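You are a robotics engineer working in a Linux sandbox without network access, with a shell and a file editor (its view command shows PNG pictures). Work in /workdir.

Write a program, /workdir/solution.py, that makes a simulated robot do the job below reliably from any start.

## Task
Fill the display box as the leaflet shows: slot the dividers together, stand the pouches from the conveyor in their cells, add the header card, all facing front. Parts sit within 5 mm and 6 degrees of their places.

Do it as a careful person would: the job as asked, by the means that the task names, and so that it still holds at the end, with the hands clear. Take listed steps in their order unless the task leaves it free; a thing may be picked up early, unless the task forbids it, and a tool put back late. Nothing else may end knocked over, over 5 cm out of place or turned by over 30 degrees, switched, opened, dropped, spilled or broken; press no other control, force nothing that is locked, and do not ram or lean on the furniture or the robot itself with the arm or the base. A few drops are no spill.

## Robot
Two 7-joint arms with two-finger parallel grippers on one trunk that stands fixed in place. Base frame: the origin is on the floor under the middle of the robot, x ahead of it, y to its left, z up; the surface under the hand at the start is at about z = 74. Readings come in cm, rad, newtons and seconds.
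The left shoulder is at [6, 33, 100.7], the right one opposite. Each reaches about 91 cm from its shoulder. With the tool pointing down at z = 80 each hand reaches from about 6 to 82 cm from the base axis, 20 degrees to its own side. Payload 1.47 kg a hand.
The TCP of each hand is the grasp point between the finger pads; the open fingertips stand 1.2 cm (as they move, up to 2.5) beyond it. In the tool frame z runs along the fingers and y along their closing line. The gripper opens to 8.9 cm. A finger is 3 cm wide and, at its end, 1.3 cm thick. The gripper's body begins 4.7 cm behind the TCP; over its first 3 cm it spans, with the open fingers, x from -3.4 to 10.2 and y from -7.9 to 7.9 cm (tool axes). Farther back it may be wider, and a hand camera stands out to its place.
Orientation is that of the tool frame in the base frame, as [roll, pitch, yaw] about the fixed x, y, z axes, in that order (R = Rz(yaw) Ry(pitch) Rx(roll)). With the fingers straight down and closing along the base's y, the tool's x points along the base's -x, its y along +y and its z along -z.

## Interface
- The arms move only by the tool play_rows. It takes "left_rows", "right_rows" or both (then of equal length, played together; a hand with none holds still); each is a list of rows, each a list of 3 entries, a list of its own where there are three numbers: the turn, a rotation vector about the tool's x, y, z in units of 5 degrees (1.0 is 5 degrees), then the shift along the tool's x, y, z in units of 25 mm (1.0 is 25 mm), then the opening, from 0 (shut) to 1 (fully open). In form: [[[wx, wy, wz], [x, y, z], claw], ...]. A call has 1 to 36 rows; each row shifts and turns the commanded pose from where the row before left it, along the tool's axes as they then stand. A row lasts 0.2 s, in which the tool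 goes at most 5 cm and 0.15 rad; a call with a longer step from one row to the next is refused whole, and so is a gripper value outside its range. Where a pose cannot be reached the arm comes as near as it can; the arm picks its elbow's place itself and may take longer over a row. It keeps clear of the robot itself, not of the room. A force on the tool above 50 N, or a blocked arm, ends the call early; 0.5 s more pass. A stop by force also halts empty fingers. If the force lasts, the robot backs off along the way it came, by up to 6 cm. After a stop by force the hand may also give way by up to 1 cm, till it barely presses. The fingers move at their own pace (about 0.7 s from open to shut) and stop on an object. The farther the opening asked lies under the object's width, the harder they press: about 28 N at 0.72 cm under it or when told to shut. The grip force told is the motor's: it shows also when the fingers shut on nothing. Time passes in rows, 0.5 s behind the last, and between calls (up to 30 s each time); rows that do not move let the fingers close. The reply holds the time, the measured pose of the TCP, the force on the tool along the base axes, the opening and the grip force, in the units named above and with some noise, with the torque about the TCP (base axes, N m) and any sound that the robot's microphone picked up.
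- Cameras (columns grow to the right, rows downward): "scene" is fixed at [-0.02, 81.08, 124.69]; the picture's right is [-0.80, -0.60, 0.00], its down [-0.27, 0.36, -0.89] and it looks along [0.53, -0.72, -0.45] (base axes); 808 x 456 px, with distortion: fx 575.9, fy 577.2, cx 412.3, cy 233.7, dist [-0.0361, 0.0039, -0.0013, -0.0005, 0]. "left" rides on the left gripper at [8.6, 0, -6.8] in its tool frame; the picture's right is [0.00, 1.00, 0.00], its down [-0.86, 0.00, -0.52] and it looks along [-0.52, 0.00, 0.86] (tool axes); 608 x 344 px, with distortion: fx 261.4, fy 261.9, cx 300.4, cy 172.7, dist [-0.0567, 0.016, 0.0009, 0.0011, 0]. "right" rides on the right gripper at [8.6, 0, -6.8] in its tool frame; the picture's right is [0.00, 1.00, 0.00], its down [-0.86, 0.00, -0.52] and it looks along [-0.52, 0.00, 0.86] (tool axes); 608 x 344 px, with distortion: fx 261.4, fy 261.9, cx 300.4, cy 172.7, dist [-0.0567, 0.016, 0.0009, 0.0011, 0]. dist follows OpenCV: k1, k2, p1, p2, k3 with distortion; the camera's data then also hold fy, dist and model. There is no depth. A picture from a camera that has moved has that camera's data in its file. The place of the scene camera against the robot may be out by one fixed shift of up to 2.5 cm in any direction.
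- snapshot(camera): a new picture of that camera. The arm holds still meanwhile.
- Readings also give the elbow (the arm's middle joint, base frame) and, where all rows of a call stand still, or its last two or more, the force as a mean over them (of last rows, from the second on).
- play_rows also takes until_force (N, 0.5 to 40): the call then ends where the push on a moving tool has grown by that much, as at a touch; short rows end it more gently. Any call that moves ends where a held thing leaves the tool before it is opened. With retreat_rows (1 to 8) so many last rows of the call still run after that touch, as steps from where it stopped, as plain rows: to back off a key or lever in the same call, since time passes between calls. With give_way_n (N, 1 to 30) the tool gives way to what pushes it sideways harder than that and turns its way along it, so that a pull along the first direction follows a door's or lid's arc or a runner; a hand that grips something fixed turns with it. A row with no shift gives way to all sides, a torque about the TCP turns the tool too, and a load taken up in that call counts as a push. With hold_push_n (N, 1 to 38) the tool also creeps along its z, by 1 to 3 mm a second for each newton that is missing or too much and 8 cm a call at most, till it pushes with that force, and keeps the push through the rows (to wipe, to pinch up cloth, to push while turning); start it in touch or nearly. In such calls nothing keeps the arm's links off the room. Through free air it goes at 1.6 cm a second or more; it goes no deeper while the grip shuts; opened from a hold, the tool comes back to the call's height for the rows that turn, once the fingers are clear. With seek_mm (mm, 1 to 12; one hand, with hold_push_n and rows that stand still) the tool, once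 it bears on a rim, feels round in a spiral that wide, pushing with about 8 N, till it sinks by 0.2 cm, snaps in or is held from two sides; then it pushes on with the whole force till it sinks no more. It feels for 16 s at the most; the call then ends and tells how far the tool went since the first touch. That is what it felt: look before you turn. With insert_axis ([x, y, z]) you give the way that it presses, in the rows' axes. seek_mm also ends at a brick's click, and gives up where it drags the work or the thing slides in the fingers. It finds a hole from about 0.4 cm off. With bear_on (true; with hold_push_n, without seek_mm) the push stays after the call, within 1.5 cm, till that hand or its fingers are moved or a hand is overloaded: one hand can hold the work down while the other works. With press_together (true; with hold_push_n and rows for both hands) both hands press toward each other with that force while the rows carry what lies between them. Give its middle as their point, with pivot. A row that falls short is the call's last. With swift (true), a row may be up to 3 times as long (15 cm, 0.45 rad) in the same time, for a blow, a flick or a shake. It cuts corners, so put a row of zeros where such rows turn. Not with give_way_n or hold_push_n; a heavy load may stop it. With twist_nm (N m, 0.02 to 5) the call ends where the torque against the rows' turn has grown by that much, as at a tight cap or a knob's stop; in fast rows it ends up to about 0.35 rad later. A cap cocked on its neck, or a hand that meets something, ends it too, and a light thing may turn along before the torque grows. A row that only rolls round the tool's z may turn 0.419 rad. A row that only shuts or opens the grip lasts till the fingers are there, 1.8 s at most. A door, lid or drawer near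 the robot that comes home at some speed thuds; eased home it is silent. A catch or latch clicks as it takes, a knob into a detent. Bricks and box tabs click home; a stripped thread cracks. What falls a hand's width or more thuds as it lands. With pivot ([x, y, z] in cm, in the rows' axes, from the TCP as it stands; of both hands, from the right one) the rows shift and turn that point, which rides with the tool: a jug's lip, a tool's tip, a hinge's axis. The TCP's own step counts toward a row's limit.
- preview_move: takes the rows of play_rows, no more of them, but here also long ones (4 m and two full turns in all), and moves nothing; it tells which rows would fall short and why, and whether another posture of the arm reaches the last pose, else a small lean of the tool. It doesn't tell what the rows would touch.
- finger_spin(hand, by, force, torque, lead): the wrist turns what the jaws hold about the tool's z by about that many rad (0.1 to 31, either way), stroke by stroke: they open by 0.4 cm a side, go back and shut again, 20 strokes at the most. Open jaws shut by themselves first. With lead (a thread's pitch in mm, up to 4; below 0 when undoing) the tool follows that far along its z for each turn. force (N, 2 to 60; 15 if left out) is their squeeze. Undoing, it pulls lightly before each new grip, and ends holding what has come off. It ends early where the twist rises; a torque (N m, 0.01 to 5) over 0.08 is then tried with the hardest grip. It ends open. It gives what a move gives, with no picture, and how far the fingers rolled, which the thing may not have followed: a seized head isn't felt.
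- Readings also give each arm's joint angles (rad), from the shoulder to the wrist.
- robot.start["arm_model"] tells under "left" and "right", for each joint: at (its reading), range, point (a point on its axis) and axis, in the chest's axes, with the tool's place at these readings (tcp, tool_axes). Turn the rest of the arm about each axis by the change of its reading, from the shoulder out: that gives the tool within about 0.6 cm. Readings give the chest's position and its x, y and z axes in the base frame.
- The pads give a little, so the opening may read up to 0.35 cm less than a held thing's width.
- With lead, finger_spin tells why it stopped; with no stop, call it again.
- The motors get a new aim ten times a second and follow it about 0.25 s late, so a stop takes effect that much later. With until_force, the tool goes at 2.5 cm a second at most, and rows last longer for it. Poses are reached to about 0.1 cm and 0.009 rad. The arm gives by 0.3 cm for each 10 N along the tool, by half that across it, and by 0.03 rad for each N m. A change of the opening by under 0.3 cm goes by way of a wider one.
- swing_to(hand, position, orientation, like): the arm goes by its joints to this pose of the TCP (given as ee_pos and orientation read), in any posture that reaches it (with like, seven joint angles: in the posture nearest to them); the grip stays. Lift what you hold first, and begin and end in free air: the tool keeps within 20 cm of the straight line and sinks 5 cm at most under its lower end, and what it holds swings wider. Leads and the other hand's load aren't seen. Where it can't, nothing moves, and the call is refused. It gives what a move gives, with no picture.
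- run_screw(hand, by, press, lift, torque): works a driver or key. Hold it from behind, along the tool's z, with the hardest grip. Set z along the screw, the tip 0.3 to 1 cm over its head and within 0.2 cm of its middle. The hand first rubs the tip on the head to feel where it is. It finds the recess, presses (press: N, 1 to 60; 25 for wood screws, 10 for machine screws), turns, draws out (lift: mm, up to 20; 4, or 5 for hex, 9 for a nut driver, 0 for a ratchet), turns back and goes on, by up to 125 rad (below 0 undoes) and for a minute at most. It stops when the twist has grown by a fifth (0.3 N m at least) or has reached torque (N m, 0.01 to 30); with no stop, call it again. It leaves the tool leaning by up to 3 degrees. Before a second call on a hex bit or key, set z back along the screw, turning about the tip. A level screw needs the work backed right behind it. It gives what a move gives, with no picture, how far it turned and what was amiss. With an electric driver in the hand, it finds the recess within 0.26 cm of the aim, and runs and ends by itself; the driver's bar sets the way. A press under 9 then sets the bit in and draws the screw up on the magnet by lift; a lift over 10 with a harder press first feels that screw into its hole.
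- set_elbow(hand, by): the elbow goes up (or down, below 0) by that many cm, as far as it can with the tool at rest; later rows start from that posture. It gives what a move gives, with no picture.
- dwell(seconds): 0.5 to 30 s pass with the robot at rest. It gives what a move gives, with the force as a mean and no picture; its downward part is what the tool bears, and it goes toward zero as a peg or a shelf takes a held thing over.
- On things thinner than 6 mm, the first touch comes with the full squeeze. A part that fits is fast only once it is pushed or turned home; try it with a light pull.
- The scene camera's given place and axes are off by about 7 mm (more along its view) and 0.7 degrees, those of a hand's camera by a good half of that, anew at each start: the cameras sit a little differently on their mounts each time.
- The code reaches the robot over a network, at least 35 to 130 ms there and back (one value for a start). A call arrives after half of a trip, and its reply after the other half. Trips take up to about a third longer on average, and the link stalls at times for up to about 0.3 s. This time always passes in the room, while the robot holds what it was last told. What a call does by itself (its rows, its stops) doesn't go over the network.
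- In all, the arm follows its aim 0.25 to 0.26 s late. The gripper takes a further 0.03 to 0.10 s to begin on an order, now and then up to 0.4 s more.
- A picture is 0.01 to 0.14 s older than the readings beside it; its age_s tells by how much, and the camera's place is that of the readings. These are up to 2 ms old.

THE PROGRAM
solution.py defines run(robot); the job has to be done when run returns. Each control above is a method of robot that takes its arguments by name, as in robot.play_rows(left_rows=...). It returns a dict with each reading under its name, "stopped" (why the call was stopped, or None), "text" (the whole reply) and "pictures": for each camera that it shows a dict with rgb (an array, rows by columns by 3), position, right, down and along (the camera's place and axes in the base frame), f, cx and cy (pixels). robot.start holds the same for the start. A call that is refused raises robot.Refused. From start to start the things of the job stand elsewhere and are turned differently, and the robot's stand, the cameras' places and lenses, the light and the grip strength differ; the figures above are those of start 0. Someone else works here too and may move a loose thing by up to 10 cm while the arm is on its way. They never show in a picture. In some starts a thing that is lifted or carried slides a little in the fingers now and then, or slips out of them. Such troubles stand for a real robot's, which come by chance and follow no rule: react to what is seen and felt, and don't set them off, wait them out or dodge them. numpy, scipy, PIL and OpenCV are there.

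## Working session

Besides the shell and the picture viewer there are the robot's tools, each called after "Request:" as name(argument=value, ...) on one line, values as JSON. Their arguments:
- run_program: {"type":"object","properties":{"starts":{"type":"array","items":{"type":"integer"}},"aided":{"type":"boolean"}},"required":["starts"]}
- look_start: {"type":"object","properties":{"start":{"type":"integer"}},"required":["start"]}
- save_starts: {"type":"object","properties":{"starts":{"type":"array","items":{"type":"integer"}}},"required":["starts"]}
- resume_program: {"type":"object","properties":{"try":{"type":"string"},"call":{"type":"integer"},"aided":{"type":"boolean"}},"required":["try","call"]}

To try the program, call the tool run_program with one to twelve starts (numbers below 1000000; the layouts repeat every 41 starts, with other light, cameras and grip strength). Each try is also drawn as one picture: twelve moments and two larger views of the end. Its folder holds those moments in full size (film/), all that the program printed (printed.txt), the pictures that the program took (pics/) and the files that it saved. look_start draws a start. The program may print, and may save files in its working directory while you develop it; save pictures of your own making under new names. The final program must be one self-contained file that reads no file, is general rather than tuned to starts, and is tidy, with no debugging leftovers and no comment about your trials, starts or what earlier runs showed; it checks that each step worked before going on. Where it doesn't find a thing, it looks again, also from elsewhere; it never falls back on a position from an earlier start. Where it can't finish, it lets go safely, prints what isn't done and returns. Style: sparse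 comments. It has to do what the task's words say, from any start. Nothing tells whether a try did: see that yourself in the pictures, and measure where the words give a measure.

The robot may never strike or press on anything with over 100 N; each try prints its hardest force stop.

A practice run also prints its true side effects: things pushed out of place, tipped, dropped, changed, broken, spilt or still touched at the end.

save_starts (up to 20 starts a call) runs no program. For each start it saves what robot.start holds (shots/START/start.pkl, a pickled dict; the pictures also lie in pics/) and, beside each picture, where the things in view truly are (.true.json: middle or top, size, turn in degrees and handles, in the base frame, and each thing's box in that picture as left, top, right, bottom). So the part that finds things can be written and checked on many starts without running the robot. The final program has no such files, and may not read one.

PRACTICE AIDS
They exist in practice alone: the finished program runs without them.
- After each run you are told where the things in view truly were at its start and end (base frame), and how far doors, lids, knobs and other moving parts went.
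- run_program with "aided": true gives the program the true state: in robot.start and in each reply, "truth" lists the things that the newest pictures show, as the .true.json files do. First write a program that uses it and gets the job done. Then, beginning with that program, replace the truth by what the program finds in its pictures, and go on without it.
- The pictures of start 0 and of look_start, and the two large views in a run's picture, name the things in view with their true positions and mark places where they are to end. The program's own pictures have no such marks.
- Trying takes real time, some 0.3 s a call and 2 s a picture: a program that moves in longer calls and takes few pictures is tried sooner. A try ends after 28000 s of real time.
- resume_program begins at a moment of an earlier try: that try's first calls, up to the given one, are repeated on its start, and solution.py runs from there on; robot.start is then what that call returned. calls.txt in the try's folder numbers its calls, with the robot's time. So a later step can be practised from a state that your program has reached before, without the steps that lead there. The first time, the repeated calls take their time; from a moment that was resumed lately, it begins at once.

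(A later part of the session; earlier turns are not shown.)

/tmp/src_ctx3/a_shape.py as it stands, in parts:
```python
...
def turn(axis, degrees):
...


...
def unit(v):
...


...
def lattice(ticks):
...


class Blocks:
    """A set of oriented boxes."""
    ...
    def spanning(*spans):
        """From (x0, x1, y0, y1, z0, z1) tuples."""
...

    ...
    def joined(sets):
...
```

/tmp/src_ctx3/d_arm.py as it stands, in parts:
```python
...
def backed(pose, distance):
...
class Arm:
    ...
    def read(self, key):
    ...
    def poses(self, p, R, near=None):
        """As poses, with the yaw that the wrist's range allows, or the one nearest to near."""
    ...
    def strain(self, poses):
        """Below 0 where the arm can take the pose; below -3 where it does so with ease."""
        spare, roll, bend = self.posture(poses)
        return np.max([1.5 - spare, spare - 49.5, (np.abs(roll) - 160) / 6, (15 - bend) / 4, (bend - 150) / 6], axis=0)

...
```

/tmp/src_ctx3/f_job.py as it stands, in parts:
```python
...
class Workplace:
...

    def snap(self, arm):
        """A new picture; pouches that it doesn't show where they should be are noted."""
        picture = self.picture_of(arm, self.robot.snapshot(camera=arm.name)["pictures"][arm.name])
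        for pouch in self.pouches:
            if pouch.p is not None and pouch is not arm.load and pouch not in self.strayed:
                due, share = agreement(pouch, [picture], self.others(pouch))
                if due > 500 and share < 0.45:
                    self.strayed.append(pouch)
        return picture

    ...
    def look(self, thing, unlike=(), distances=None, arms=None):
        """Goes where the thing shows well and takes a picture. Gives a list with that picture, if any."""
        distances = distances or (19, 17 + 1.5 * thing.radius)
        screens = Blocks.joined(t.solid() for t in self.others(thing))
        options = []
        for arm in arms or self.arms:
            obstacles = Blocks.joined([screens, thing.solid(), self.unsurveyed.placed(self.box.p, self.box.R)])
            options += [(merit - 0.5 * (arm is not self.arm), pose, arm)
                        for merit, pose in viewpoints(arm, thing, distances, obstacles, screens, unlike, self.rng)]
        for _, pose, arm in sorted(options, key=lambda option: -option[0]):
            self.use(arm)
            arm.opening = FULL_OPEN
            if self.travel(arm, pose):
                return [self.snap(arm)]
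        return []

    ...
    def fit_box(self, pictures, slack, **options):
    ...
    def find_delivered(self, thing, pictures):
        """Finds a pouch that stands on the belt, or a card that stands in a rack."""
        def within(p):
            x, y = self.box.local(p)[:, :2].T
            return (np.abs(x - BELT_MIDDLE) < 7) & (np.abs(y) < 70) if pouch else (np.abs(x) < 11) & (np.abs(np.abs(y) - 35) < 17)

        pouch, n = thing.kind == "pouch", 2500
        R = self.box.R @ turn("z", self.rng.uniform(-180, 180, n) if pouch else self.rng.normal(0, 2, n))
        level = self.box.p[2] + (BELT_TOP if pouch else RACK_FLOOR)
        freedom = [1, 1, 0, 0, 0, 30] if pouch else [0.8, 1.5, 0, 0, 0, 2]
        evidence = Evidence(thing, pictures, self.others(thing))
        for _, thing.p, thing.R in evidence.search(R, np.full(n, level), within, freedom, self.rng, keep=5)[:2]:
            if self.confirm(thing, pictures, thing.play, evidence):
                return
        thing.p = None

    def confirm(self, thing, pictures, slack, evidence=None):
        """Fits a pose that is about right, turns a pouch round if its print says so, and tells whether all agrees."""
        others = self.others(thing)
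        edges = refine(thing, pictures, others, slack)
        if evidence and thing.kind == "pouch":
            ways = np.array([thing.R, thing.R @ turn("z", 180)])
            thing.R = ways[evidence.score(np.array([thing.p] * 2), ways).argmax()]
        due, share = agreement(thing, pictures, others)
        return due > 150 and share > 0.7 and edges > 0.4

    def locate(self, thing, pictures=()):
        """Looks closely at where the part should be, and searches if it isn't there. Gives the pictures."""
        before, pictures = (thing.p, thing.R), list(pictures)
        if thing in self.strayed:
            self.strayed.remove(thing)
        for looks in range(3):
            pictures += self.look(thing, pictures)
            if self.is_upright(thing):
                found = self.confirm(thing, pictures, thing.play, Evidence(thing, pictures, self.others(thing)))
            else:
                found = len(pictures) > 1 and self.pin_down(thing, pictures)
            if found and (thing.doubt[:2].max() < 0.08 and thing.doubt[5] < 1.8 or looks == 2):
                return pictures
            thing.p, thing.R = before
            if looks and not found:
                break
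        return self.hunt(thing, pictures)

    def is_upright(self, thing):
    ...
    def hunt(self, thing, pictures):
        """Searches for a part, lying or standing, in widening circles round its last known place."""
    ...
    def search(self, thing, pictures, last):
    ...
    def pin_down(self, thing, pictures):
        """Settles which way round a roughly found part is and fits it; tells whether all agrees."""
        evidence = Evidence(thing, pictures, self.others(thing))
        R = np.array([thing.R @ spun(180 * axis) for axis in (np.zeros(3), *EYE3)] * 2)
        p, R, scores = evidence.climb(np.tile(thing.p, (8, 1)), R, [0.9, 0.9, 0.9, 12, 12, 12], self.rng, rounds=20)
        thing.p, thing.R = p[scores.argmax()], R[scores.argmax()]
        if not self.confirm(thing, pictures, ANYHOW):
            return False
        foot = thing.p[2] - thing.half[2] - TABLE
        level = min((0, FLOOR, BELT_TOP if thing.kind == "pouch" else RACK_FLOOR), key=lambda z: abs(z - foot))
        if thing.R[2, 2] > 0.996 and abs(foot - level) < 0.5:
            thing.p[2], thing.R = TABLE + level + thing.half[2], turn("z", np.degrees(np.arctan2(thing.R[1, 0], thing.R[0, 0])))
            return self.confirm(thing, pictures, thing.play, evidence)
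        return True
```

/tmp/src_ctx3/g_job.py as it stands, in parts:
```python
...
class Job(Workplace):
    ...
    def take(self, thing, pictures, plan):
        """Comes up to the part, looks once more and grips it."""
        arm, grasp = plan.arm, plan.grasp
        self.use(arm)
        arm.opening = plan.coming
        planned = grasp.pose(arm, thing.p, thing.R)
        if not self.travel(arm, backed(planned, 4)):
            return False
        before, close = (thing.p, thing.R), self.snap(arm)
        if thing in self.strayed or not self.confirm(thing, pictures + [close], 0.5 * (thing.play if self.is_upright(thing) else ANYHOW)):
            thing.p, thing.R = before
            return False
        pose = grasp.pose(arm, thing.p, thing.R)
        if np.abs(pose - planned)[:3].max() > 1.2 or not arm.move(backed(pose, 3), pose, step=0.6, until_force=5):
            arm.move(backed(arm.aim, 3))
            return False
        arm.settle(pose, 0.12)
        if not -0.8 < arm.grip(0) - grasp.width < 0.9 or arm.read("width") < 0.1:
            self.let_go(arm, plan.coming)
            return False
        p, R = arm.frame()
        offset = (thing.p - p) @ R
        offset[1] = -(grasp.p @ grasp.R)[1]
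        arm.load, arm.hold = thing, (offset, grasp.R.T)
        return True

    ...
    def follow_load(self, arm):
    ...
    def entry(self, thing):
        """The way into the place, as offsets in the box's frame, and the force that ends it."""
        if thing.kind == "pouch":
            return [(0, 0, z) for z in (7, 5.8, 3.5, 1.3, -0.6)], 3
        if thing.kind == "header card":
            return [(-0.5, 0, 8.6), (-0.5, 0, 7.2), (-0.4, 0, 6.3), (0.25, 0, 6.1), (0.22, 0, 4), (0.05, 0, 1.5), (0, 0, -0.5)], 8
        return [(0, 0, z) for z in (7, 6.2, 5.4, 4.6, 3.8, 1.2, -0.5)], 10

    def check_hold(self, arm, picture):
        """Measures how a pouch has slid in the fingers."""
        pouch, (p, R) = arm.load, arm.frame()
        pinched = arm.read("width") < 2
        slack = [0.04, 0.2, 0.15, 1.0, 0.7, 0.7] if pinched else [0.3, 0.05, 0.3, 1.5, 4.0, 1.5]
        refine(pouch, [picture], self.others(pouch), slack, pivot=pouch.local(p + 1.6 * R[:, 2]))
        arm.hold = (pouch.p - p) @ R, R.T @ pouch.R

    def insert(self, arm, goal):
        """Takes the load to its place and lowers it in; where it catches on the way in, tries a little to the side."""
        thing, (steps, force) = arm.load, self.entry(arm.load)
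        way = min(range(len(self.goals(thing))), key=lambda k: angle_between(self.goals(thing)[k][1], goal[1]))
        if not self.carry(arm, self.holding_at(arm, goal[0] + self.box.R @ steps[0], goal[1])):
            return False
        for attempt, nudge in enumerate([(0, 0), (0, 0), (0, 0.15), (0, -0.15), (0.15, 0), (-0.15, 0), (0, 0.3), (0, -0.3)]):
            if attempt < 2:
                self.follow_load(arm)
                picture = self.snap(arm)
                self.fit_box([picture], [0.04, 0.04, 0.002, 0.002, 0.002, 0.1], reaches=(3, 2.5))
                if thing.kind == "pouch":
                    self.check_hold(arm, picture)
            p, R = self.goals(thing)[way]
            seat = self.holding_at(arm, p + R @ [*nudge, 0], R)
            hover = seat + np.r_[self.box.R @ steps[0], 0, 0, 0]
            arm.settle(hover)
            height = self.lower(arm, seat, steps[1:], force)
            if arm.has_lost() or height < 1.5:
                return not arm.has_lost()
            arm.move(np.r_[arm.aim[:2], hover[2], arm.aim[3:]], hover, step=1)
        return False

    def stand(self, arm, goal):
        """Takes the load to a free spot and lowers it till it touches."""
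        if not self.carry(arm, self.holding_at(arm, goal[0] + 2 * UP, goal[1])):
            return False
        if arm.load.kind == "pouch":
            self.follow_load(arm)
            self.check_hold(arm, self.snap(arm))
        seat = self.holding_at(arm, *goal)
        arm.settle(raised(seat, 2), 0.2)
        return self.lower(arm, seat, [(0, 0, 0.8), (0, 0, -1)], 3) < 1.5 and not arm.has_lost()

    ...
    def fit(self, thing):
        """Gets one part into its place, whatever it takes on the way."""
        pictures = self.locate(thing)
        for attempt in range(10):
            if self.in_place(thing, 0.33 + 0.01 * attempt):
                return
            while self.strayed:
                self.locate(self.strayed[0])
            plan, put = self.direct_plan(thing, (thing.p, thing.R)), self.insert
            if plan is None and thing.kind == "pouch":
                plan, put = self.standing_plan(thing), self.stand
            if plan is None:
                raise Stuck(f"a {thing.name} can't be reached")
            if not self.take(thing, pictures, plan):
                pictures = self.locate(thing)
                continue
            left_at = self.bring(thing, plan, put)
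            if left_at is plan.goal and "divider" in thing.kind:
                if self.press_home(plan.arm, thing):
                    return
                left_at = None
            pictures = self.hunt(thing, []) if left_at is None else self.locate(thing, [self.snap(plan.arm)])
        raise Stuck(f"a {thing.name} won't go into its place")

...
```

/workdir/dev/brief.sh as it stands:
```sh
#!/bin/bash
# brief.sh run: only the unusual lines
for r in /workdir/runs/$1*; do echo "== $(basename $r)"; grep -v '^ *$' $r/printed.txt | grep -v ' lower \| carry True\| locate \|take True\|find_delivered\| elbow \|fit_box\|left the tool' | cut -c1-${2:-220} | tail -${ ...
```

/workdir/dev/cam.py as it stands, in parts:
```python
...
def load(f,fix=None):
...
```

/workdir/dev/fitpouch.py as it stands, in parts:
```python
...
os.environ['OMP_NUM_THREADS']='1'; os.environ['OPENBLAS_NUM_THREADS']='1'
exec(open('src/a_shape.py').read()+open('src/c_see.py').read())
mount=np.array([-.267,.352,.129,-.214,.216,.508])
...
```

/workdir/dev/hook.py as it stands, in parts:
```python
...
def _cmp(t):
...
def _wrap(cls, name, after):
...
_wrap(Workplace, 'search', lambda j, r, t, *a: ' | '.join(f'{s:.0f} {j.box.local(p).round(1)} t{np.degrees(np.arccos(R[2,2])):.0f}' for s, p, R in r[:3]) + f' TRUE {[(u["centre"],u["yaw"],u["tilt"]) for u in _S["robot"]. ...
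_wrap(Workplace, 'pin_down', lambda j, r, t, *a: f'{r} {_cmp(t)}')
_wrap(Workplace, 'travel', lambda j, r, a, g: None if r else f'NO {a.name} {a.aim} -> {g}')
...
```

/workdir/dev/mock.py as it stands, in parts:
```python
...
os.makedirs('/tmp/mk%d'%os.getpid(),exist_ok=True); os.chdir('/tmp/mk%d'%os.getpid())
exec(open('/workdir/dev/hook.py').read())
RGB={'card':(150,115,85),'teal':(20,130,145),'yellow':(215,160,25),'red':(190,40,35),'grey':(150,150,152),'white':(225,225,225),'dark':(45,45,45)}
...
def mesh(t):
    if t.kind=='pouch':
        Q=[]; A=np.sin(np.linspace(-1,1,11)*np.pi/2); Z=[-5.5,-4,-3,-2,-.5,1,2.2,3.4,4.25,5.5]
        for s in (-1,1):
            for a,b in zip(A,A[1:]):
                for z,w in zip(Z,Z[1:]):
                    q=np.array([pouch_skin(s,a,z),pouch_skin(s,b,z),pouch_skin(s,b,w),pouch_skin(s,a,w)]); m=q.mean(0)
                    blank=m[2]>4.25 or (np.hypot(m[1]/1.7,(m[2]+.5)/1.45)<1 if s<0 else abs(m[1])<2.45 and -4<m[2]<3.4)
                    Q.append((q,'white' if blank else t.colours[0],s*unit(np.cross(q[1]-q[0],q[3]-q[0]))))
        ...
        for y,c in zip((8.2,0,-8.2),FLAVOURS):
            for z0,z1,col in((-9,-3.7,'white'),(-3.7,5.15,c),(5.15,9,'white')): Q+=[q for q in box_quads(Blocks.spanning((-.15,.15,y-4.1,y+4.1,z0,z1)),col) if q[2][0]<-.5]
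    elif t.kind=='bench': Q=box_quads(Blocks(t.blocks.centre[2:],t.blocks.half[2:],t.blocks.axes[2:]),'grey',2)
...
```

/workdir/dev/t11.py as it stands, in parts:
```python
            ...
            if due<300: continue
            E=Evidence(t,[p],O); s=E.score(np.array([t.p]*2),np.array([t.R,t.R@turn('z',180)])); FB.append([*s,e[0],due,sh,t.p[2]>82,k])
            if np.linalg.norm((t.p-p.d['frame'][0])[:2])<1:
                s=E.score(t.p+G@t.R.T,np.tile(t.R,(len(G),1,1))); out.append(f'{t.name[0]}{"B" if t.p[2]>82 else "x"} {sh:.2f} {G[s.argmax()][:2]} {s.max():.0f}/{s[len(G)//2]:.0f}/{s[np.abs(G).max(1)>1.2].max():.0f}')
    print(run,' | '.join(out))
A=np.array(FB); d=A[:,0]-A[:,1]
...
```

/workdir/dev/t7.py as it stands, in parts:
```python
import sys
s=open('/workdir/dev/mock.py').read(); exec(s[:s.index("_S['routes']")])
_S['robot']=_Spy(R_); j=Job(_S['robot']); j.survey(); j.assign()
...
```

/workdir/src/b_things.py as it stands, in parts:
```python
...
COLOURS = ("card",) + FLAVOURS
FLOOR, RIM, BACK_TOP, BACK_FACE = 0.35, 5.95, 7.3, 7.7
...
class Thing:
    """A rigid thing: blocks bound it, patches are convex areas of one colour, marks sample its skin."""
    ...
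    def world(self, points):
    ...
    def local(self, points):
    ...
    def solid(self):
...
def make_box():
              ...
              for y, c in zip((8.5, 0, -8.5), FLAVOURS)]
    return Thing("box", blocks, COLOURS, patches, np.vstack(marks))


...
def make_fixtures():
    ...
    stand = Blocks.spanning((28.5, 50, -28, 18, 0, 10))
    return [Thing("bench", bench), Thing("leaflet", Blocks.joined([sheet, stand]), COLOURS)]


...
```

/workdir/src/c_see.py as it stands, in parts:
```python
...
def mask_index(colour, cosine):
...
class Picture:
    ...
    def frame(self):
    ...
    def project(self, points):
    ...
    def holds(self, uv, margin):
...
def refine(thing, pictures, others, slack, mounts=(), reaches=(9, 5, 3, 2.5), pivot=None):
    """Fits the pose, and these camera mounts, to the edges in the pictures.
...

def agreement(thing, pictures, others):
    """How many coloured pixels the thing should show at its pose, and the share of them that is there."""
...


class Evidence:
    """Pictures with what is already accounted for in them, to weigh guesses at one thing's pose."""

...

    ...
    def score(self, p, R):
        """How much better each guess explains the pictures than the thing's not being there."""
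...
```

```bash
cd /workdir && python3 - <<'P'
f='src/c_see.py'; s=open(f).read()
a=s.index('def agreement('); b=s.index('class Evidence')
s=s[:a]+'''def sightings(thing, pictures, others):
    """For each of the thing's marks, on how many pixels it should show and on how many its colour does."""
    points, normals = thing.world(thing.point), thing.normal @ thing.R.T
    screens = Blocks.joined(t.solid() for t in others)
    due, coloured = np.zeros((2, len(points)))
    for picture in pictures:
        eye, uv = picture.frame()[0], picture.project(points)
        distance, rays = np.linalg.norm(points - eye, axis=1), unit(points - eye)
        shown = picture.holds(uv, 2) & (np.minimum(screens.hit(eye, rays), picture.hands.hit(eye, rays)) > distance - 0.6)
        cosine = -(rays * normals).sum(1)
        pixels = shown * (cosine > 0.12) * cosine * thing.area * picture.focal.prod() / distance ** 2
        u, v = np.clip(uv + 0.5, 0, picture.size - 1).astype(int).T
        due, coloured = due + pixels, coloured + pixels * picture.mask[mask_index(thing.colour, cosine), v, u]
    return due, coloured


def agreement(thing, pictures, others):
    """How many coloured pixels the thing should show at its pose, and the share of them that is there."""
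    due, coloured = (pixels[thing.chance > 0.8].sum() for pixels in sightings(thing, pictures, others))
    return due, coloured / (due + 1e-9)


def likelihood(thing, pictures, others):
    """How well the thing's print and cut-outs match the pictures."""
    due, coloured = sightings(thing, pictures, others)
    return coloured @ np.log(thing.chance) + (due - coloured) @ np.log(1 - thing.chance)


'''+s[b:]
open(f,'w').write(s)
f='src/b_things.py'; s=open(f).read()
s=s.replace('Thing("box", blocks, COLOURS, patches','Thing("box", blocks, ("card",), patches')
s=s.replace('''    return [Thing("bench", bench), Thing("leaflet", Blocks.joined([sheet, stand]), COLOURS)]''','''    panel = Blocks.spanning((-7.2, -7.1, -12.8, 12.8, 0, RIM - 0.3))
    return [Thing("bench", bench), Thing("leaflet", Blocks.joined([sheet, stand]), COLOURS), Thing("front panel", panel, FLAVOURS)]''')
open(f,'w').write(s)
f='dev/t11.py'; s=open(f).read()
s=s.replace("s=E.score(np.array([t.p]*2),np.array([t.R,t.R@turn('z',180)]))","s=[likelihood(t,[p],O)]; R0=t.R; t.R=R0@turn('z',180); s.append(likelihood(t,[p],O)); t.R=R0")
s=s.replace("print(run,' | '.join(out))","print(run,' | '.join(o for o in out if o[1]=='x'))")
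open(f,'w').write(s)
P
python3 dev/t11.py 013_start4 013_start6 013_start7
```

```text
013_start4 rx 0.72 [0.   0.75] 9/7/5 | rx 0.65 [0.   0.75] 11/7/8 | rx 0.72 [0.   0.75] 11/8/9 | rx 0.77 [ 0.  -1.5] 17/10/17 | rx 0.57 [ 0.  -1.5] 13/5/13 | rx 0.70 [0.  1.5] 14/6/14 | rx 0.71 [0.   0.75] 14/11/11
013_start6 rx 0.88 [0.   0.75] 15/12/12 | tx 0.56 [0.   2.25] 7/5/7 | tx 0.56 [ 0.   -0.75] 7/5/4 | yx 0.76 [0. 3.] 18/7/18 | yx 0.93 [-0.75  3.  ] 11/8/11
013_start7 rx 0.83 [0. 0.] 15/15/9 | rx 0.71 [ 0.   -0.75] 11/9/11 | rx 0.57 [ 0.   -0.75] 7/5/6 | tx 0.49 [0.   2.25] 8/4/8 | tx 0.57 [0.   0.75] 8/4/6 | tx 0.70 [0.   0.75] 10/7/7 | yx 0.79 [0.75 3.  ] 19/9/19 | yx 0.84 [0.75 3.  ] 19/10/19 | yx 0.95 [0.   2.25] 16/11/16 | yx 0.92 [0. 3.] 16/10/16 | yx 0.80 [0.75 3.  ] 18/10/18 | yx 0.71 [0. 3.] 18/9/18 | yx 0.90 [0.   2.25] 16/10/16 | tx 0.49 [ 0.   -0.75] 4/4/4 | rx 0.61 [-0.75 -2.25] 7/5/7 | rx 0.81 [0.   0.75] 17/13/13 | yx 0.91 [0.   2.25] 18/11/18 | yx 0.93 [ 0.   -2.25] 12/7/12
1 front 211 margin [  -0.    713.59 2149.07 4181.07] share [0.85 0.97 0.99 1.  ]
1 back 42 margin [  74.87  459.01 1272.02 2976.14] share [0.9  0.92 0.97 0.99]
1 edge 103 margin [  -0.    211.23 1291.62 1935.62] share [0.06 0.81 0.92 0.96]
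0 front 57 margin [   0.    562.19  908.15 1607.13] share [0.73 0.81 0.93 0.96]
0 back 48 margin [ 515.94  517.62  820.77 1539.04] share [0.63 0.7  0.8  0.84]
0 edge 87 margin [-316.95  355.44  884.07 1563.4 ] share [0.45 0.53 0.71 0.81]
```

```bash
cd /workdir && python3 - <<'P'
def sub(f,*pairs):
    s=open(f).read()
    for a,b in pairs:
        assert s.count(a)==1,(f,a,s.count(a)); s=s.replace(a,b)
    open(f,'w').write(s)
sub('src/d_arm.py',('''        return np.max([1.5 - spare, spare - 49.5, (np.abs(roll) - 160) / 6, (15 - bend) / 4, (bend - 150) / 6], axis=0)''',
'''        ahead = np.minimum(poses[..., 0], backed(poses, self.hand_length)[..., 0] + 6)
        return np.max([1.5 - spare, spare - 49.5, 22.5 - ahead, (np.abs(roll) - 160) / 6, (15 - bend) / 4, (bend - 150) / 6], axis=0)'''))
sub('src/f_job.py',("due > 500 and share < 0.45","due > 500 and share < 0.3"),
('''        evidence = Evidence(thing, pictures, self.others(thing))
        for _, thing.p, thing.R in evidence.search(R, np.full(n, level), within, freedom, self.rng, keep=5)[:2]:
            if self.confirm(thing, pictures, thing.play, evidence):
''','''        evidence = Evidence(thing, pictures, self.others(thing))
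        for _, thing.p, thing.R in evidence.search(R, np.full(n, level), within, freedom, self.rng, keep=5)[:2]:
            if self.confirm(thing, pictures, thing.play):
'''),
('''    def confirm(self, thing, pictures, slack, evidence=None):''','''    def confirm(self, thing, pictures, slack):'''),
('''        if evidence and thing.kind == "pouch":
            ways = np.array([thing.R, thing.R @ turn("z", 180)])
            thing.R = ways[evidence.score(np.array([thing.p] * 2), ways).argmax()]
        due, share = agreement(thing, pictures, others)
        return due > 150 and share > 0.7 and edges > 0.4
''','''        if thing.kind == "pouch":
            R, match = thing.R, likelihood(thing, pictures, others)
            thing.R = R @ turn("z", 180)
            if likelihood(thing, pictures, others) < match + 50:
                thing.R = R
        due, share = agreement(thing, pictures, others)
        return due > 150 and share > 0.62 and edges > 0.4

    def has_stayed(self, thing, picture):
        """Whether a picture from straight above the part still shows it where it was."""
        others = self.others(thing)
        due, share = agreement(thing, [picture], others)
        if (np.abs(self.box.local(thing.p)[:2]) < [8, 13]).all():
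            return due < 300 or share > 0.3
        shifts = lattice([np.linspace(-3, 3, 9)] * 2 + [[0]]).reshape(-1, 3)
        scores = Evidence(thing, [picture], others).score(thing.p + shifts, np.tile(thing.R, (len(shifts), 1, 1)))
        return due < 300 or share > 0.55 and scores[np.linalg.norm(shifts, axis=1) < 1.2].max() > scores.max() - 1
'''),
('''        for looks in range(3):
            pictures += self.look(thing, pictures)
            if self.is_upright(thing):
                found = self.confirm(thing, pictures, thing.play, Evidence(thing, pictures, self.others(thing)))
            else:
                found = len(pictures) > 1 and self.pin_down(thing, pictures)
            if found and (thing.doubt[:2].max() < 0.08 and thing.doubt[5] < 1.8 or looks == 2):
                return pictures
            thing.p, thing.R = before
            if looks and not found:
                break
        return self.hunt(thing, pictures)
''','''        for _ in range(2):
            pictures += self.look(thing, pictures)
        if self.is_upright(thing) and self.confirm(thing, pictures, thing.play):
            return pictures
        thing.p, thing.R = before
        if self.pin_down(thing, pictures):
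            return pictures
        thing.p, thing.R = before
        return self.hunt(thing, pictures)
'''),
('''            return self.confirm(thing, pictures, thing.play, evidence)
        return True''','''            return self.confirm(thing, pictures, thing.play)
        return True'''),
('''    def locate(self, thing, pictures=()):''','''    def locate(self, thing):'''),
('''before, pictures = (thing.p, thing.R), list(pictures)''','''before, pictures = (thing.p, thing.R), []'''),
('''            if pouch.p is not None and pouch is not arm.load and pouch not in self.strayed:''','''            if pouch.p is not None and pouch is not arm.load and pouch is not subject and pouch not in self.strayed:'''),
('''    def snap(self, arm):
        """A new picture; pouches that''','''    def snap(self, arm, subject=None):
        """A new picture; other pouches that'''),
('''                return [self.snap(arm)]
        return []''','''                return [self.snap(arm, thing)]
        return []'''),
)
sub('src/g_job.py',('''        before, close = (thing.p, thing.R), self.snap(arm)
        if thing in self.strayed or not self.confirm(thing, pictures + [close], 0.5 * (thing.play if self.is_upright(thing) else ANYHOW)):
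            thing.p, thing.R = before
            return False
''','''        close = self.snap(arm, thing)
        if not self.has_stayed(thing, close):
            return False
        if thing.kind != "pouch":
            refine(thing, pictures + [close], self.others(thing), 0.5 * (thing.play if self.is_upright(thing) else ANYHOW))
'''),
('''                picture = self.snap(arm)
                self.fit_box([picture], [0.04, 0.04, 0.002, 0.002, 0.002, 0.1], reaches=(3, 2.5))
                if thing.kind == "pouch":
                    self.check_hold(arm, picture)
''','''                self.fit_box([self.snap(arm)], [0.04, 0.04, 0.002, 0.002, 0.002, 0.1], reaches=(3, 2.5))
'''),
('''        if arm.load.kind == "pouch":
            self.follow_load(arm)
            self.check_hold(arm, self.snap(arm))
''',''),
('''self.hunt(thing, []) if left_at is None else self.locate(thing, [self.snap(plan.arm)])''','''self.hunt(thing, []) if left_at is None else self.locate(thing)'''),
)
s=open('src/g_job.py').read(); a=s.index('    def check_hold('); b=s.index('    def insert('); open('src/g_job.py','w').write(s[:a]+s[b:])
sub('dev/hook.py',("_wrap(Workplace, 'pin_down',","_wrap(Workplace, 'has_stayed', lambda j, r, t, P: None if r else f'NO {_cmp(t)} {np.round(agreement(t, [P], j.others(t)), 2)}')\n_wrap(Workplace, 'pin_down',"))
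sub('dev/mock.py',("Z=[-5.5,-4,-3,-2,-.5,1,2.2,3.4,4.25,5.5]","Z=[-5.5,-4,-3,-1.5,-.5,.5,1.5,2.5,3.4,4.25,5.5]"),("(-9,-3.7,'white'),(-3.7,5.15,c),(5.15,9,'white')","(-9,-3.4,'white'),(-3.4,5.28,c),(5.28,9,'white')"))
P
./build.sh dev/hook.py; (timeout 560 python3 dev/mock.py 4 2>&1 | grep -v ' lower \| carry True\|^ *$' | cut -c1-190 | tail -32)
```

```text
 131.4 c82 p15 take True left [90. -0. -0.] short divider at [  3.  -27.    3.6] y-90 t0 ERR [-0. -0.  0.] dy0 T0 w0.3  [0.6s]
 159.7 c102 p18 locate red pouch at [18.  18.5 11.5] y-84 t0 ERR [ 0.01  0.01 -0.  ] dy-0 T0 doubt [0.01 0.01 0.02 0.39] [1.8s]
 164.6 c106 p19 take True left [276.  -0.   0.] red pouch at [18.  18.5 11.5] y-84 t0 ERR [ 0.01  0.01 -0.  ] dy-0 T0 w0.3  [0.5s]
 185.6 c119 p22 locate red pouch at [ 4.7 -7.9  5.8] y-90 t0 ERR [-0.01 -0.   -0.  ] dy0 T0 doubt [0.02 0.01 0.02 0.43] [2.1s]
 192.2 c123 p24 locate yellow pouch at [18.  28.5 11.5] y-91 t0 ERR [ 0.02 -0.   -0.  ] dy0 T0 doubt [0.02 0.01 0.02 0.38] [1.6s]
 197.1 c127 p25 take True left [89. -0. -0.] yellow pouch at [18.  28.5 11.5] y-91 t0 ERR [ 0.02 -0.   -0.  ] dy0 T0 w0.3  [0.3s]
 215.7 c140 p28 locate yellow pouch at [ 4.7 -0.   5.8] y-90 t0 ERR [ 0.01 -0.01 -0.  ] dy0 T0 doubt [0.02 0.01 0.02 0.41] [1.7s]
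 220.3 c144 p30 locate teal pouch at [18.4 37.3 11.5] y-100 t0 ERR [-0.   -0.01 -0.  ] dy0 T0 doubt [0.01 0.01 0.02 0.37] [1.5s]
 224.6 c148 p31 take True left [80. -0.  0.] teal pouch at [18.4 37.3 11.5] y-100 t0 ERR [-0.   -0.01 -0.  ] dy0 T0 w0.3  [0.4s]
 245.0 c161 p34 locate teal pouch at [4.7 7.9 5.8] y-91 t0 ERR [ 0.01 -0.01 -0.  ] dy-1 T0 doubt [0.02 0.01 0.02 0.44] [1.9s]
 253.6 c165 p36 locate teal pouch at [18.  -1.5 11.5] y-87 t0 ERR [ 0.02  0.   -0.  ] dy-0 T0 doubt [0.01 0.01 0.02 0.34] [1.8s]
 263.5 c169 p37 take True left [273.  -0.   0.] teal pouch at [18.  -1.5 11.5] y-87 t0 ERR [ 0.02  0.   -0.  ] dy-0 T0 w0.3  [0.5s]
 280.3 c182 p40 locate teal pouch at [-0.   7.9  5.8] y-90 t0 ERR [-0.01  0.01 -0.  ] dy-0 T0 doubt [0.01 0.01 0.02 0.34] [1.4s]
 288.5 c186 p42 locate red pouch at [18.   7.5 11.5] y-93 t0 ERR [ 0.01  0.01 -0.  ] dy0 T0 doubt [0.02 0.01 0.02 0.43] [1.1s]
 295.0 c190 p43 take True left [267.  -0.   0.] red pouch at [18.   7.5 11.5] y-93 t0 ERR [ 0.01  0.01 -0.  ] dy0 T0 w0.3  [0.6s]
 311.4 c203 p46 locate red pouch at [-0.  -7.9  5.8] y-90 t0 ERR [-0.02 -0.   -0.  ] dy-0 T0 doubt [0.01 0.01 0.02 0.3 ] [2.2s]
 321.6 c207 p48 locate yellow pouch at [ 17.8 -11.4  11.5] y-101 t0 ERR [-0.03  0.01 -0.  ] dy0 T0 doubt [0.01 0.01 0.02 0.36] [2.2s]
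 332.8 c212 p49 take True right [79. -5.  0.] yellow pouch at [ 17.8 -11.4  11.5] y-101 t0 ERR [-0.03  0.01 -0.  ] dy0 T0 w0.3  [1.0s]
 349.8 c225 p52 locate yellow pouch at [0.1 0.  5.8] y-90 t0 ERR [0.05 0.01 0.  ] dy-0 T0 doubt [0.01 0.02 0.02 0.39] [1.6s]
 356.4 c229 p54 locate teal pouch at [ 19.2 -21.8  11.5] y-90 t0 ERR [ 0.01 -0.01 -0.  ] dy0 T0 doubt [0.01 0.01 0.02 0.4 ] [1.0s]
 362.7 c233 p55 take True right [270.   0.   0.] teal pouch at [ 19.2 -21.8  11.5] y-90 t0 ERR [ 0.01 -0.01 -0.  ] dy0 T0 w0.3  [0.4s]
 382.3 c246 p58 locate teal pouch at [-4.7  7.9  5.8] y-90 t0 ERR [ 0.01  0.01 -0.  ] dy-0 T0 doubt [0.02 0.01 0.02 0.4 ] [1.6s]
 388.3 c250 p60 locate yellow pouch at [ 19.1 -32.   11.5] y-150 t0 ERR [ 0. -0. -0.] dy-0 T0 doubt [0.02 0.01 0.02 0.43] [1.3s]
 393.6 c254 p61 take True right [210.  -0.   0.] yellow pouch at [ 19.1 -32.   11.5] y-150 t0 ERR [ 0. -0. -0.] dy-0 T0 w0.3  [0.3s]
 411.6 c267 p64 locate yellow pouch at [-4.7 -0.   5.8] y-90 t0 ERR [-0.02 -0.01 -0.  ] dy-0 T0 doubt [0.01 0.02 0.02 0.36] [1.9s]
 417.2 c271 p66 locate red pouch at [ 19.1 -46.4  11.5] y-64 t0 ERR [ 0.01  0.01 -0.  ] dy-0 T0 doubt [0.02 0.01 0.02 0.43] [0.9s]
 421.9 c275 p67 take True right [296.  -0.   0.] red pouch at [ 19.1 -46.4  11.5] y-64 t0 ERR [ 0.01  0.01 -0.  ] dy-0 T0 w0.3  [0.3s]
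 440.9 c288 p70 locate red pouch at [-4.7 -7.9  5.8] y-90 t0 ERR [-0.01  0.01 -0.  ] dy0 T0 doubt [0.02 0.01 0.02 0.36] [1.6s]
 451.8 c293 p72 locate header card at [ 5.9 30.5  9.8] y-90 t2 ERR [-0.01 -0.01 -0.  ] dy-0 T2 doubt [0.02 0.02 0.17 0.08] [1.2s]
 457.9 c297 p73 take True left [270.  -0.   2.] header card at [ 5.9 30.5  9.8] y-90 t2 ERR [-0.01 -0.01 -0.  ] dy-0 T2 w0.3  [0.4s]
 481.3 c312 p76 locate header card at [7.5 0.  9.3] y-90 t0 ERR [-0.02  0.01  0.  ] dy0 T0 doubt [0.03 0.01 0.24 0.06] [1.3s]
 487.0 c313 p76 END cpu 64
```

Request:
run_program(starts=[6,12,13], aided=true)

```text
start 6: the program ran to its end; ended at 251 s after 130 calls; force stops 0; side effects: none; picture: runs/015_start6/film.png
truly, at the start (base frame, cm): long divider strip middle [46.5, 45.5, 77.5], turned -90.0 degrees; short divider strip middle [49.0, -12.0, 77.6], turned -90.0 degrees; long divider strip middle [52.0, 45.5, 77.5], turned -90.0 degrees; short divider strip middle [55.0, -12.0, 77.6], turned -90.0 degrees; header card middle [57.9, 45.5, 83.8], turned -90.0 degrees; mini pouch middle [70.7, 52.8, 85.5], turned -98.0 degrees; mini pouch middle [71.0, 42.7, 85.5], turned -90.0 degrees; mini pouch middle [70.0, 33.5, 85.5], turned -84.0 degrees; mini pouch middle [70.8, 23.9, 85.5], turned -45.0 degrees; mini pouch middle [67.5, 14.5, 85.5], turned -2.0 degrees; mini pouch middle [68.5, 2.4, 85.5], turned -176.0 degrees; mini pouch middle [69.7, -7.8, 85.5], turned 151.0 degrees; mini pouch middle [69.7, -16.8, 85.5], turned -78.0 degrees; mini pouch middle [70.4, -32.6, 85.5], turned 8.0 degrees; display box middle [52.4, 15.0, 77.7], turned -90.0 degrees
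truly, at the end (base frame, cm): long divider strip middle [54.4, 15.0, 77.1], turned -90.0 degrees; long divider strip middle [49.7, 15.0, 77.1], turned -90.0 degrees; short divider strip middle [54.6, -6.6, 76.7], turned -139.0 degrees; mini pouch middle [70.8, 23.9, 85.5], turned -45.0 degrees; mini pouch middle [67.5, 14.5, 85.5], turned -2.0 degrees; mini pouch middle [68.5, 2.4, 85.5], turned -176.0 degrees; mini pouch middle [69.7, -7.8, 85.5], turned 151.0 degrees; mini pouch middle [69.7, -16.8, 85.5], turned -78.0 degrees; mini pouch middle [70.4, -32.6, 85.5], turned 8.0 degrees; display box middle [52.5, 15.0, 77.7], turned -90.0 degrees; nut pouch middle [28.7, -87.5, 92.8], turned -87.0 degrees; display leaflet middle [92.4, 10.0, 96.3], turned -90.0 degrees; nut pouch middle [10.7, -87.5, 92.8], turned -93.0 degrees

start 12: the program ran to its end; ended at 735 s after 395 calls; force stops 0; side effects: none; picture: runs/015_start12/film.png
truly, at the start (base frame, cm): long divider strip middle [36.5, 35.5, 77.5], turned -90.0 degrees; short divider strip middle [39.0, -22.0, 77.6], turned -90.0 degrees; long divider strip middle [42.0, 35.5, 77.5], turned -90.0 degrees; short divider strip middle [45.0, -22.0, 77.6], turned -90.0 degrees; header card middle [47.9, 35.5, 83.8], turned -90.0 degrees; mini pouch middle [58.8, 42.1, 85.5], turned 98.0 degrees; mini pouch middle [60.0, 33.5, 85.5], turned -91.0 degrees; mini pouch middle [60.1, 23.1, 85.5], turned -83.0 degrees; mini pouch middle [61.0, 10.1, 85.5], turned -180.0 degrees; mini pouch middle [59.7, 2.4, 85.5], turned -88.0 degrees; mini pouch middle [59.9, -7.4, 85.5], turned -93.0 degrees; mini pouch middle [60.1, -16.6, 85.5], turned -77.0 degrees; mini pouch middle [59.7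, -25.8, 85.5], turned -86.0 degrees; mini pouch middle [60.6, -41.1, 85.5], turned 20.0 degrees; display box middle [42.4, 5.0, 77.7], turned -90.0 degrees
truly, at the end (base frame, cm): long divider strip middle [44.6, 4.8, 77.1], turned -90.0 degrees; short divider strip middle [42.1, 8.8, 77.2], turned 0.0 degrees; long divider strip middle [39.9, 4.8, 77.1], turned -90.0 degrees; short divider strip middle [42.2, 0.9, 77.1], turned -180.0 degrees; header card middle [49.6, 5.0, 83.4], turned -90.0 degrees; mini pouch middle [46.9, 4.9, 79.9], turned -90.0 degrees; mini pouch middle [46.9, 12.8, 79.9], turned -90.0 degrees; mini pouch middle [46.7, -2.9, 79.9], turned -90.0 degrees; mini pouch middle [42.3, -3.0, 79.9], turned -90.0 degrees; mini pouch middle [42.2, 12.8, 79.9], turned -90.0 degrees; mini pouch middle [42.2, 5.0, 79.9], turned -90.0 degrees; mini pouch middle [37.5, 12.8, 79.9], turned -90.0 degrees; mini pouch middle [37.2, 4.9, 79.9], turned -90.0 degrees; mini pouch middle [37.4, -3.0, 79.9], turned -90.0 degrees

start 13: the program ran to its end; ended at 777 s after 405 calls; force stops 0; side effects: none; picture: runs/015_start13/film.png
truly, at the start (base frame, cm): long divider strip middle [46.5, 25.5, 77.5], turned -90.0 degrees; short divider strip middle [49.0, -32.0, 77.6], turned -90.0 degrees; long divider strip middle [52.0, 25.5, 77.5], turned -90.0 degrees; short divider strip middle [55.0, -32.0, 77.6], turned -90.0 degrees; header card middle [57.9, 25.5, 83.8], turned -90.0 degrees; mini pouch middle [71.3, 36.1, 85.5], turned 121.0 degrees; mini pouch middle [69.2, 23.1, 85.5], turned -178.0 degrees; mini pouch middle [70.0, 13.5, 85.5], turned -84.0 degrees; mini pouch middle [70.8, 6.2, 85.5], turned 177.0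 degrees; mini pouch middle [69.5, -6.7, 85.5], turned -83.0 degrees; mini pouch middle [70.4, -16.0, 85.5], turned -101.0 degrees; mini pouch middle [70.4, -26.2, 85.5], turned -99.0 degrees; mini pouch middle [71.3, -35.6, 85.5], turned 171.0 degrees; mini pouch middle [71.5, -56.7, 85.5], turned 5.0 degrees; display box middle [52.4, -5.0, 77.7], turned -90.0 degrees
truly, at the end (base frame, cm): long divider strip middle [54.5, -5.0, 77.1], turned -90.0 degrees; short divider strip middle [52.1, -1.1, 77.1], turned -180.0 degrees; long divider strip middle [49.8, -5.0, 77.1], turned -90.0 degrees; short divider strip middle [52.2, -9.0, 77.1], turned 0.0 degrees; header card middle [59.5, -4.9, 83.4], turned -90.0 degrees; mini pouch middle [56.9, -5.0, 79.9], turned -90.0 degrees; mini pouch middle [56.8, 3.0, 79.9], turned -90.0 degrees; mini pouch middle [56.9, -13.0, 79.9], turned -90.0 degrees; mini pouch middle [52.2, -13.0, 79.9], turned -91.0 degrees; mini pouch middle [52.0, 2.5, 79.9], turned -90.0 degrees; mini pouch middle [52.1, -5.1, 79.9], turned -90.0 degrees; mini pouch middle [47.4, 3.0, 79.9], turned -90.0 degrees; mini pouch middle [47.7, -5.0, 79.9], turned -91.0 degrees; mini pouch middle [47.6, -12.9, 79.9], turned -90.0 degrees
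```

```bash
cd /workdir; dev/brief.sh 015 260 14; grep ' locate ' runs/015_start1[23]/printed.txt | sed 's/.*locate//; s/doubt.*//' | awk '{printf "%s |", $0} END {print ""}' | sed 's/ pouch at//g; s/  */ /g' | cut -c1-3500
```

```text
== 015_start12
 734.9 c395 p98 END cpu 96
== 015_start13
 536.7 c280 p69 has_stayed NO red pouch at [18.8 11.2 11.5] y177 t0 ERR [ 0.01  0.07 -0.  ] dy-0 T0 [494.39   0.35] [0.1s]
 536.7 c280 p69 take False right [176.  30.   0.] red pouch at [18.8 11.2 11.5] y177 t0 ERR [ 0.01  0.07 -0.  ] dy-0 T0 w3.53  [0.3s]
 776.7 c405 p101 END cpu 89
== 015_start6
 111.4 c53 p20 has_lost SLIP long divider after 12.7 s, moved [  7.93 -30.5    2.57] [0.0s]
 229.4 c120 p31 carry False short divider at [ -0.9 -15.9   8.7] y-176 t0 ERR [-3.32  5.67  5.98] dy-37 T90 w0.0 [0.2s]
 229.4 c120 p31 has_lost SLIP short divider after 4.6 s, moved [-3.63 11.    5.13] [0.0s]
 239.3 c126 p33 search 339 [  2.5 -21.7   2.4] t85 | 339 [  2.6 -21.7   2.4] t93 | 338 [  2.6 -21.7   2.4] t91 TRUE [([52.1, 19.0, 77.1], -180.0, 0), ([54.6, -6.6, 76.7], -139.0, 90)] [2.6s]
 251.0 c130 p35 pin_down True short divider at [  2.4 -21.5   2.7] y-139 t89 ERR [ 0.03  0.07 -0.01] dy0 T90 [1.7s]
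Stopped: a short divider can't be reached
 251.0 c130 p35 END cpu 56
 long divider at [-5.5 30.5 3.5] y-90 t0 ERR [-0.02 0. 0.05] dy0 T0 | long divider at [ 0.1 30.5 3.5] y-90 t0 ERR [-0. -0.01 0.05] dy-0 T0 | short divider at [ -3.2 -27. 3.5] y-90 t0 ERR [-0.03 -0.05 -0.05] dy0 T0 | short divider at [ 2.8 -27. 3.5] y-90 t1 ERR [-0.01 -0.03 -0.05] dy0 T0 | red [18.1 18.1 11.5] y-83 t0 ERR [ 0.07 -0.03 0. ] dy0 T0 | red [ 5.1 -7.9 5.9] y-90 t0 ERR [ 0.07 -0.03 -0.05] dy-0 T0 | red [ 4.6 -7.9 5.8] y-90 t0 ERR [ 0.05 -0.06 -0.05] dy0 T0 | teal [17.9 28.5 11.5] y-91 t0 ERR [ 0.01 0.02 -0. ] dy0 T0 | teal [17.5 -2.6 11.5] y-87 t0 ERR [-0.01 -0.06 -0. ] dy1 T0 | teal [4.8 7.9 5.9] y-90 t0 ERR [ 0.04 -0.07 -0.05] dy0 T0 | yellow [16.7 37.1 11.5] y98 t0 ERR [ 0.01 -0.01 -0. ] dy-0 T0 | yellow [ 4.8 -0.1 5.8] y-89 t0 ERR [ 0.03 -0.02 -0.05] dy1 T0 | teal [17.5 -2.6 11.5] y-88 t0 ERR [ 0.01 -0.03 -0. ] dy0 T0 | teal [0.1 7.9 5.8] y-89 t0 ERR [ 0.03 -0.03 -0.05] dy1 T0 | red [18.9 5.2 11.5] y-179 t0 ERR [ 0.02 0.04 -0. ] dy1 T0 | red [ 0.1 -7.9 5.8] y-90 t0 ERR [ 0.01 -0.01 -0.05] dy-0 T0 | yellow [ 17.7 -12.4 11.5] y-94 t0 ERR [ 0.05 -0.02 -0. ] dy-1 T0 | yellow [ 0.2 -0. 5.9] y-90 t0 ERR [ 0.1 -0.07 -0.05] dy-0 T0 | teal [ 17.9 -21.6 11.5] y-75 t0 ERR [ 0.01 -0.08 0. ] dy2 T0 | teal [-4.6 7.9 5.9] y-88 t0 ERR [ 0.04 0. -0.05] dy2 T0 | yellow [ 17.6 -30.7 11.5] y-86 t0 ERR [ 0.07 -0.03 0. ] dy0 T0 | yellow [-4.9 -0. 5.9] y-90 t0 ERR [ 0.09 -0.04 -0.05] dy0 T0 | red [ 18.4 -46. 11.5] y20 t0 ERR [-0.03 0.02 0. ] dy0 T0 | red [-4.7 -8. 5.9] y-89 t0 ERR [ 0.1 -0.05 -0.05] dy1 T0 | header card at [ 5.9 30.5 9.8] y-90 t4 ERR [ 0.05 0.01 -0.01] dy0 T4 | header card at [ 7.5 -0. 9.4] y-90 t0 ERR [ 0.03 -0.04 -0.05] dy0 T0 | long divider at [-5.4 30.5 3.5] y-90 t0 ERR [-0.04 0.06 0.05] dy0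 T0 | long divider at [ 0. 30.5 3.5] y-90 t0 ERR [-0.07 0.05 0.05] dy0 T0 | short divider at [ -3.3 -27. 3.5] y-90 t2 ERR [-0.1 0.06 -0.05] dy0 T0 | short divider at [ 2.8 -27. 3.5] y-90 t1 ERR [ 0.02 0.04 -0.05] dy0 T0 | red [18.1 18.5 11.5] y-84 t0 ERR [-0.02 0.12 0. ] dy0 T0 | red [ 4.7 -8. 5.8] y-89 t0 ERR [-0.07 0.06 -0.05] dy1 T0 | teal [17.3 28.1 11.5] y-178 t0 ERR [ 0.02 0.06 -0. ] dy0 T0 | teal [4.7 8.1 5.8] y-89 t0 ERR [-0. 0.11 -0.05] dy1 T0 | yellow [19.4 41.2 11.5] y120 t0 ERR [ 0.01 0.13 -0. ] dy-1 T0 | yellow [4.8 0.1 5.8] y-89 t0 ERR [ 0.07 0.1 -0.05] dy1 T0 | teal [17.3 -1.7 11.5] y-83 t0 ERR [-0.06 0.09 -0. ] dy-0 T0 | teal [-0. 7.6 5.8] y-89 t0 ERR [ 0.02 0.06 -0.05] dy1 T0 | yellow [ 18.1 -11. 11.5] y-100 t0 ERR [-0.13 0.11 0. ] dy1 T0 | yellow [ 0.4 -0.1 5.8] y-90 t0 ERR [ 0.01 0. -0.05] dy-0 T0 | yellow [-0.1 -0. 5.8] y-89 t0 ERR [ 0.03 0.07 -0.05] dy1 T0 | red [18.8 11.2 11.5] y177 t0 ERR [ 0.01 0.07 -0. ] dy-0 T0 | red [18.8 11.2 11.5] y178 t0 ERR [ 0.03 0.12 -0. ] dy1 T0 | red [ 0.1 -7.9 5.8] y-90 t0 ERR [ 0.04 0.08 -0.05] dy1 T0 | teal [ 18.1 -21.3 11.5] y-98 t0 ERR [-0.03 -0.01 -0. ] dy1 T0 | teal [-4.6 8. 5.8] y-89 t0 ERR [ 0.02 0.01 -0.05] dy1 T0 | yellow [ 19. -30.6 11.5] y171 t0 ERR [-0.02 0.14 -0. ] dy0 T0 | teal [-0. 7.5 5.8] y-89 t0 ERR [ 0.05 0.03 -0.05] dy1 T0 | yellow [-4.4 0.1 5.9] y-90 t0 ERR [-0.04 0.07 -0.05] dy1 T0 | red [ 19.1 -51.8 11.5] y6 t0 ERR [ 0.03 -0. -0. ] dy1 T0 | red [-4.4 -7.8 5.9] y-90 t0 ERR [ 0.05 0.08 -0.05] dy0 T0 | header card at [ 6.1 30.4 9.8] y-90 t3 ERR [ 0.06 -0.01 -0. ] dy0 T3 | header card at [7.6 0.1 9.4] y-89 t1 ERR [ 0.1 0.07 -0.05] dy1 T0 |
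```

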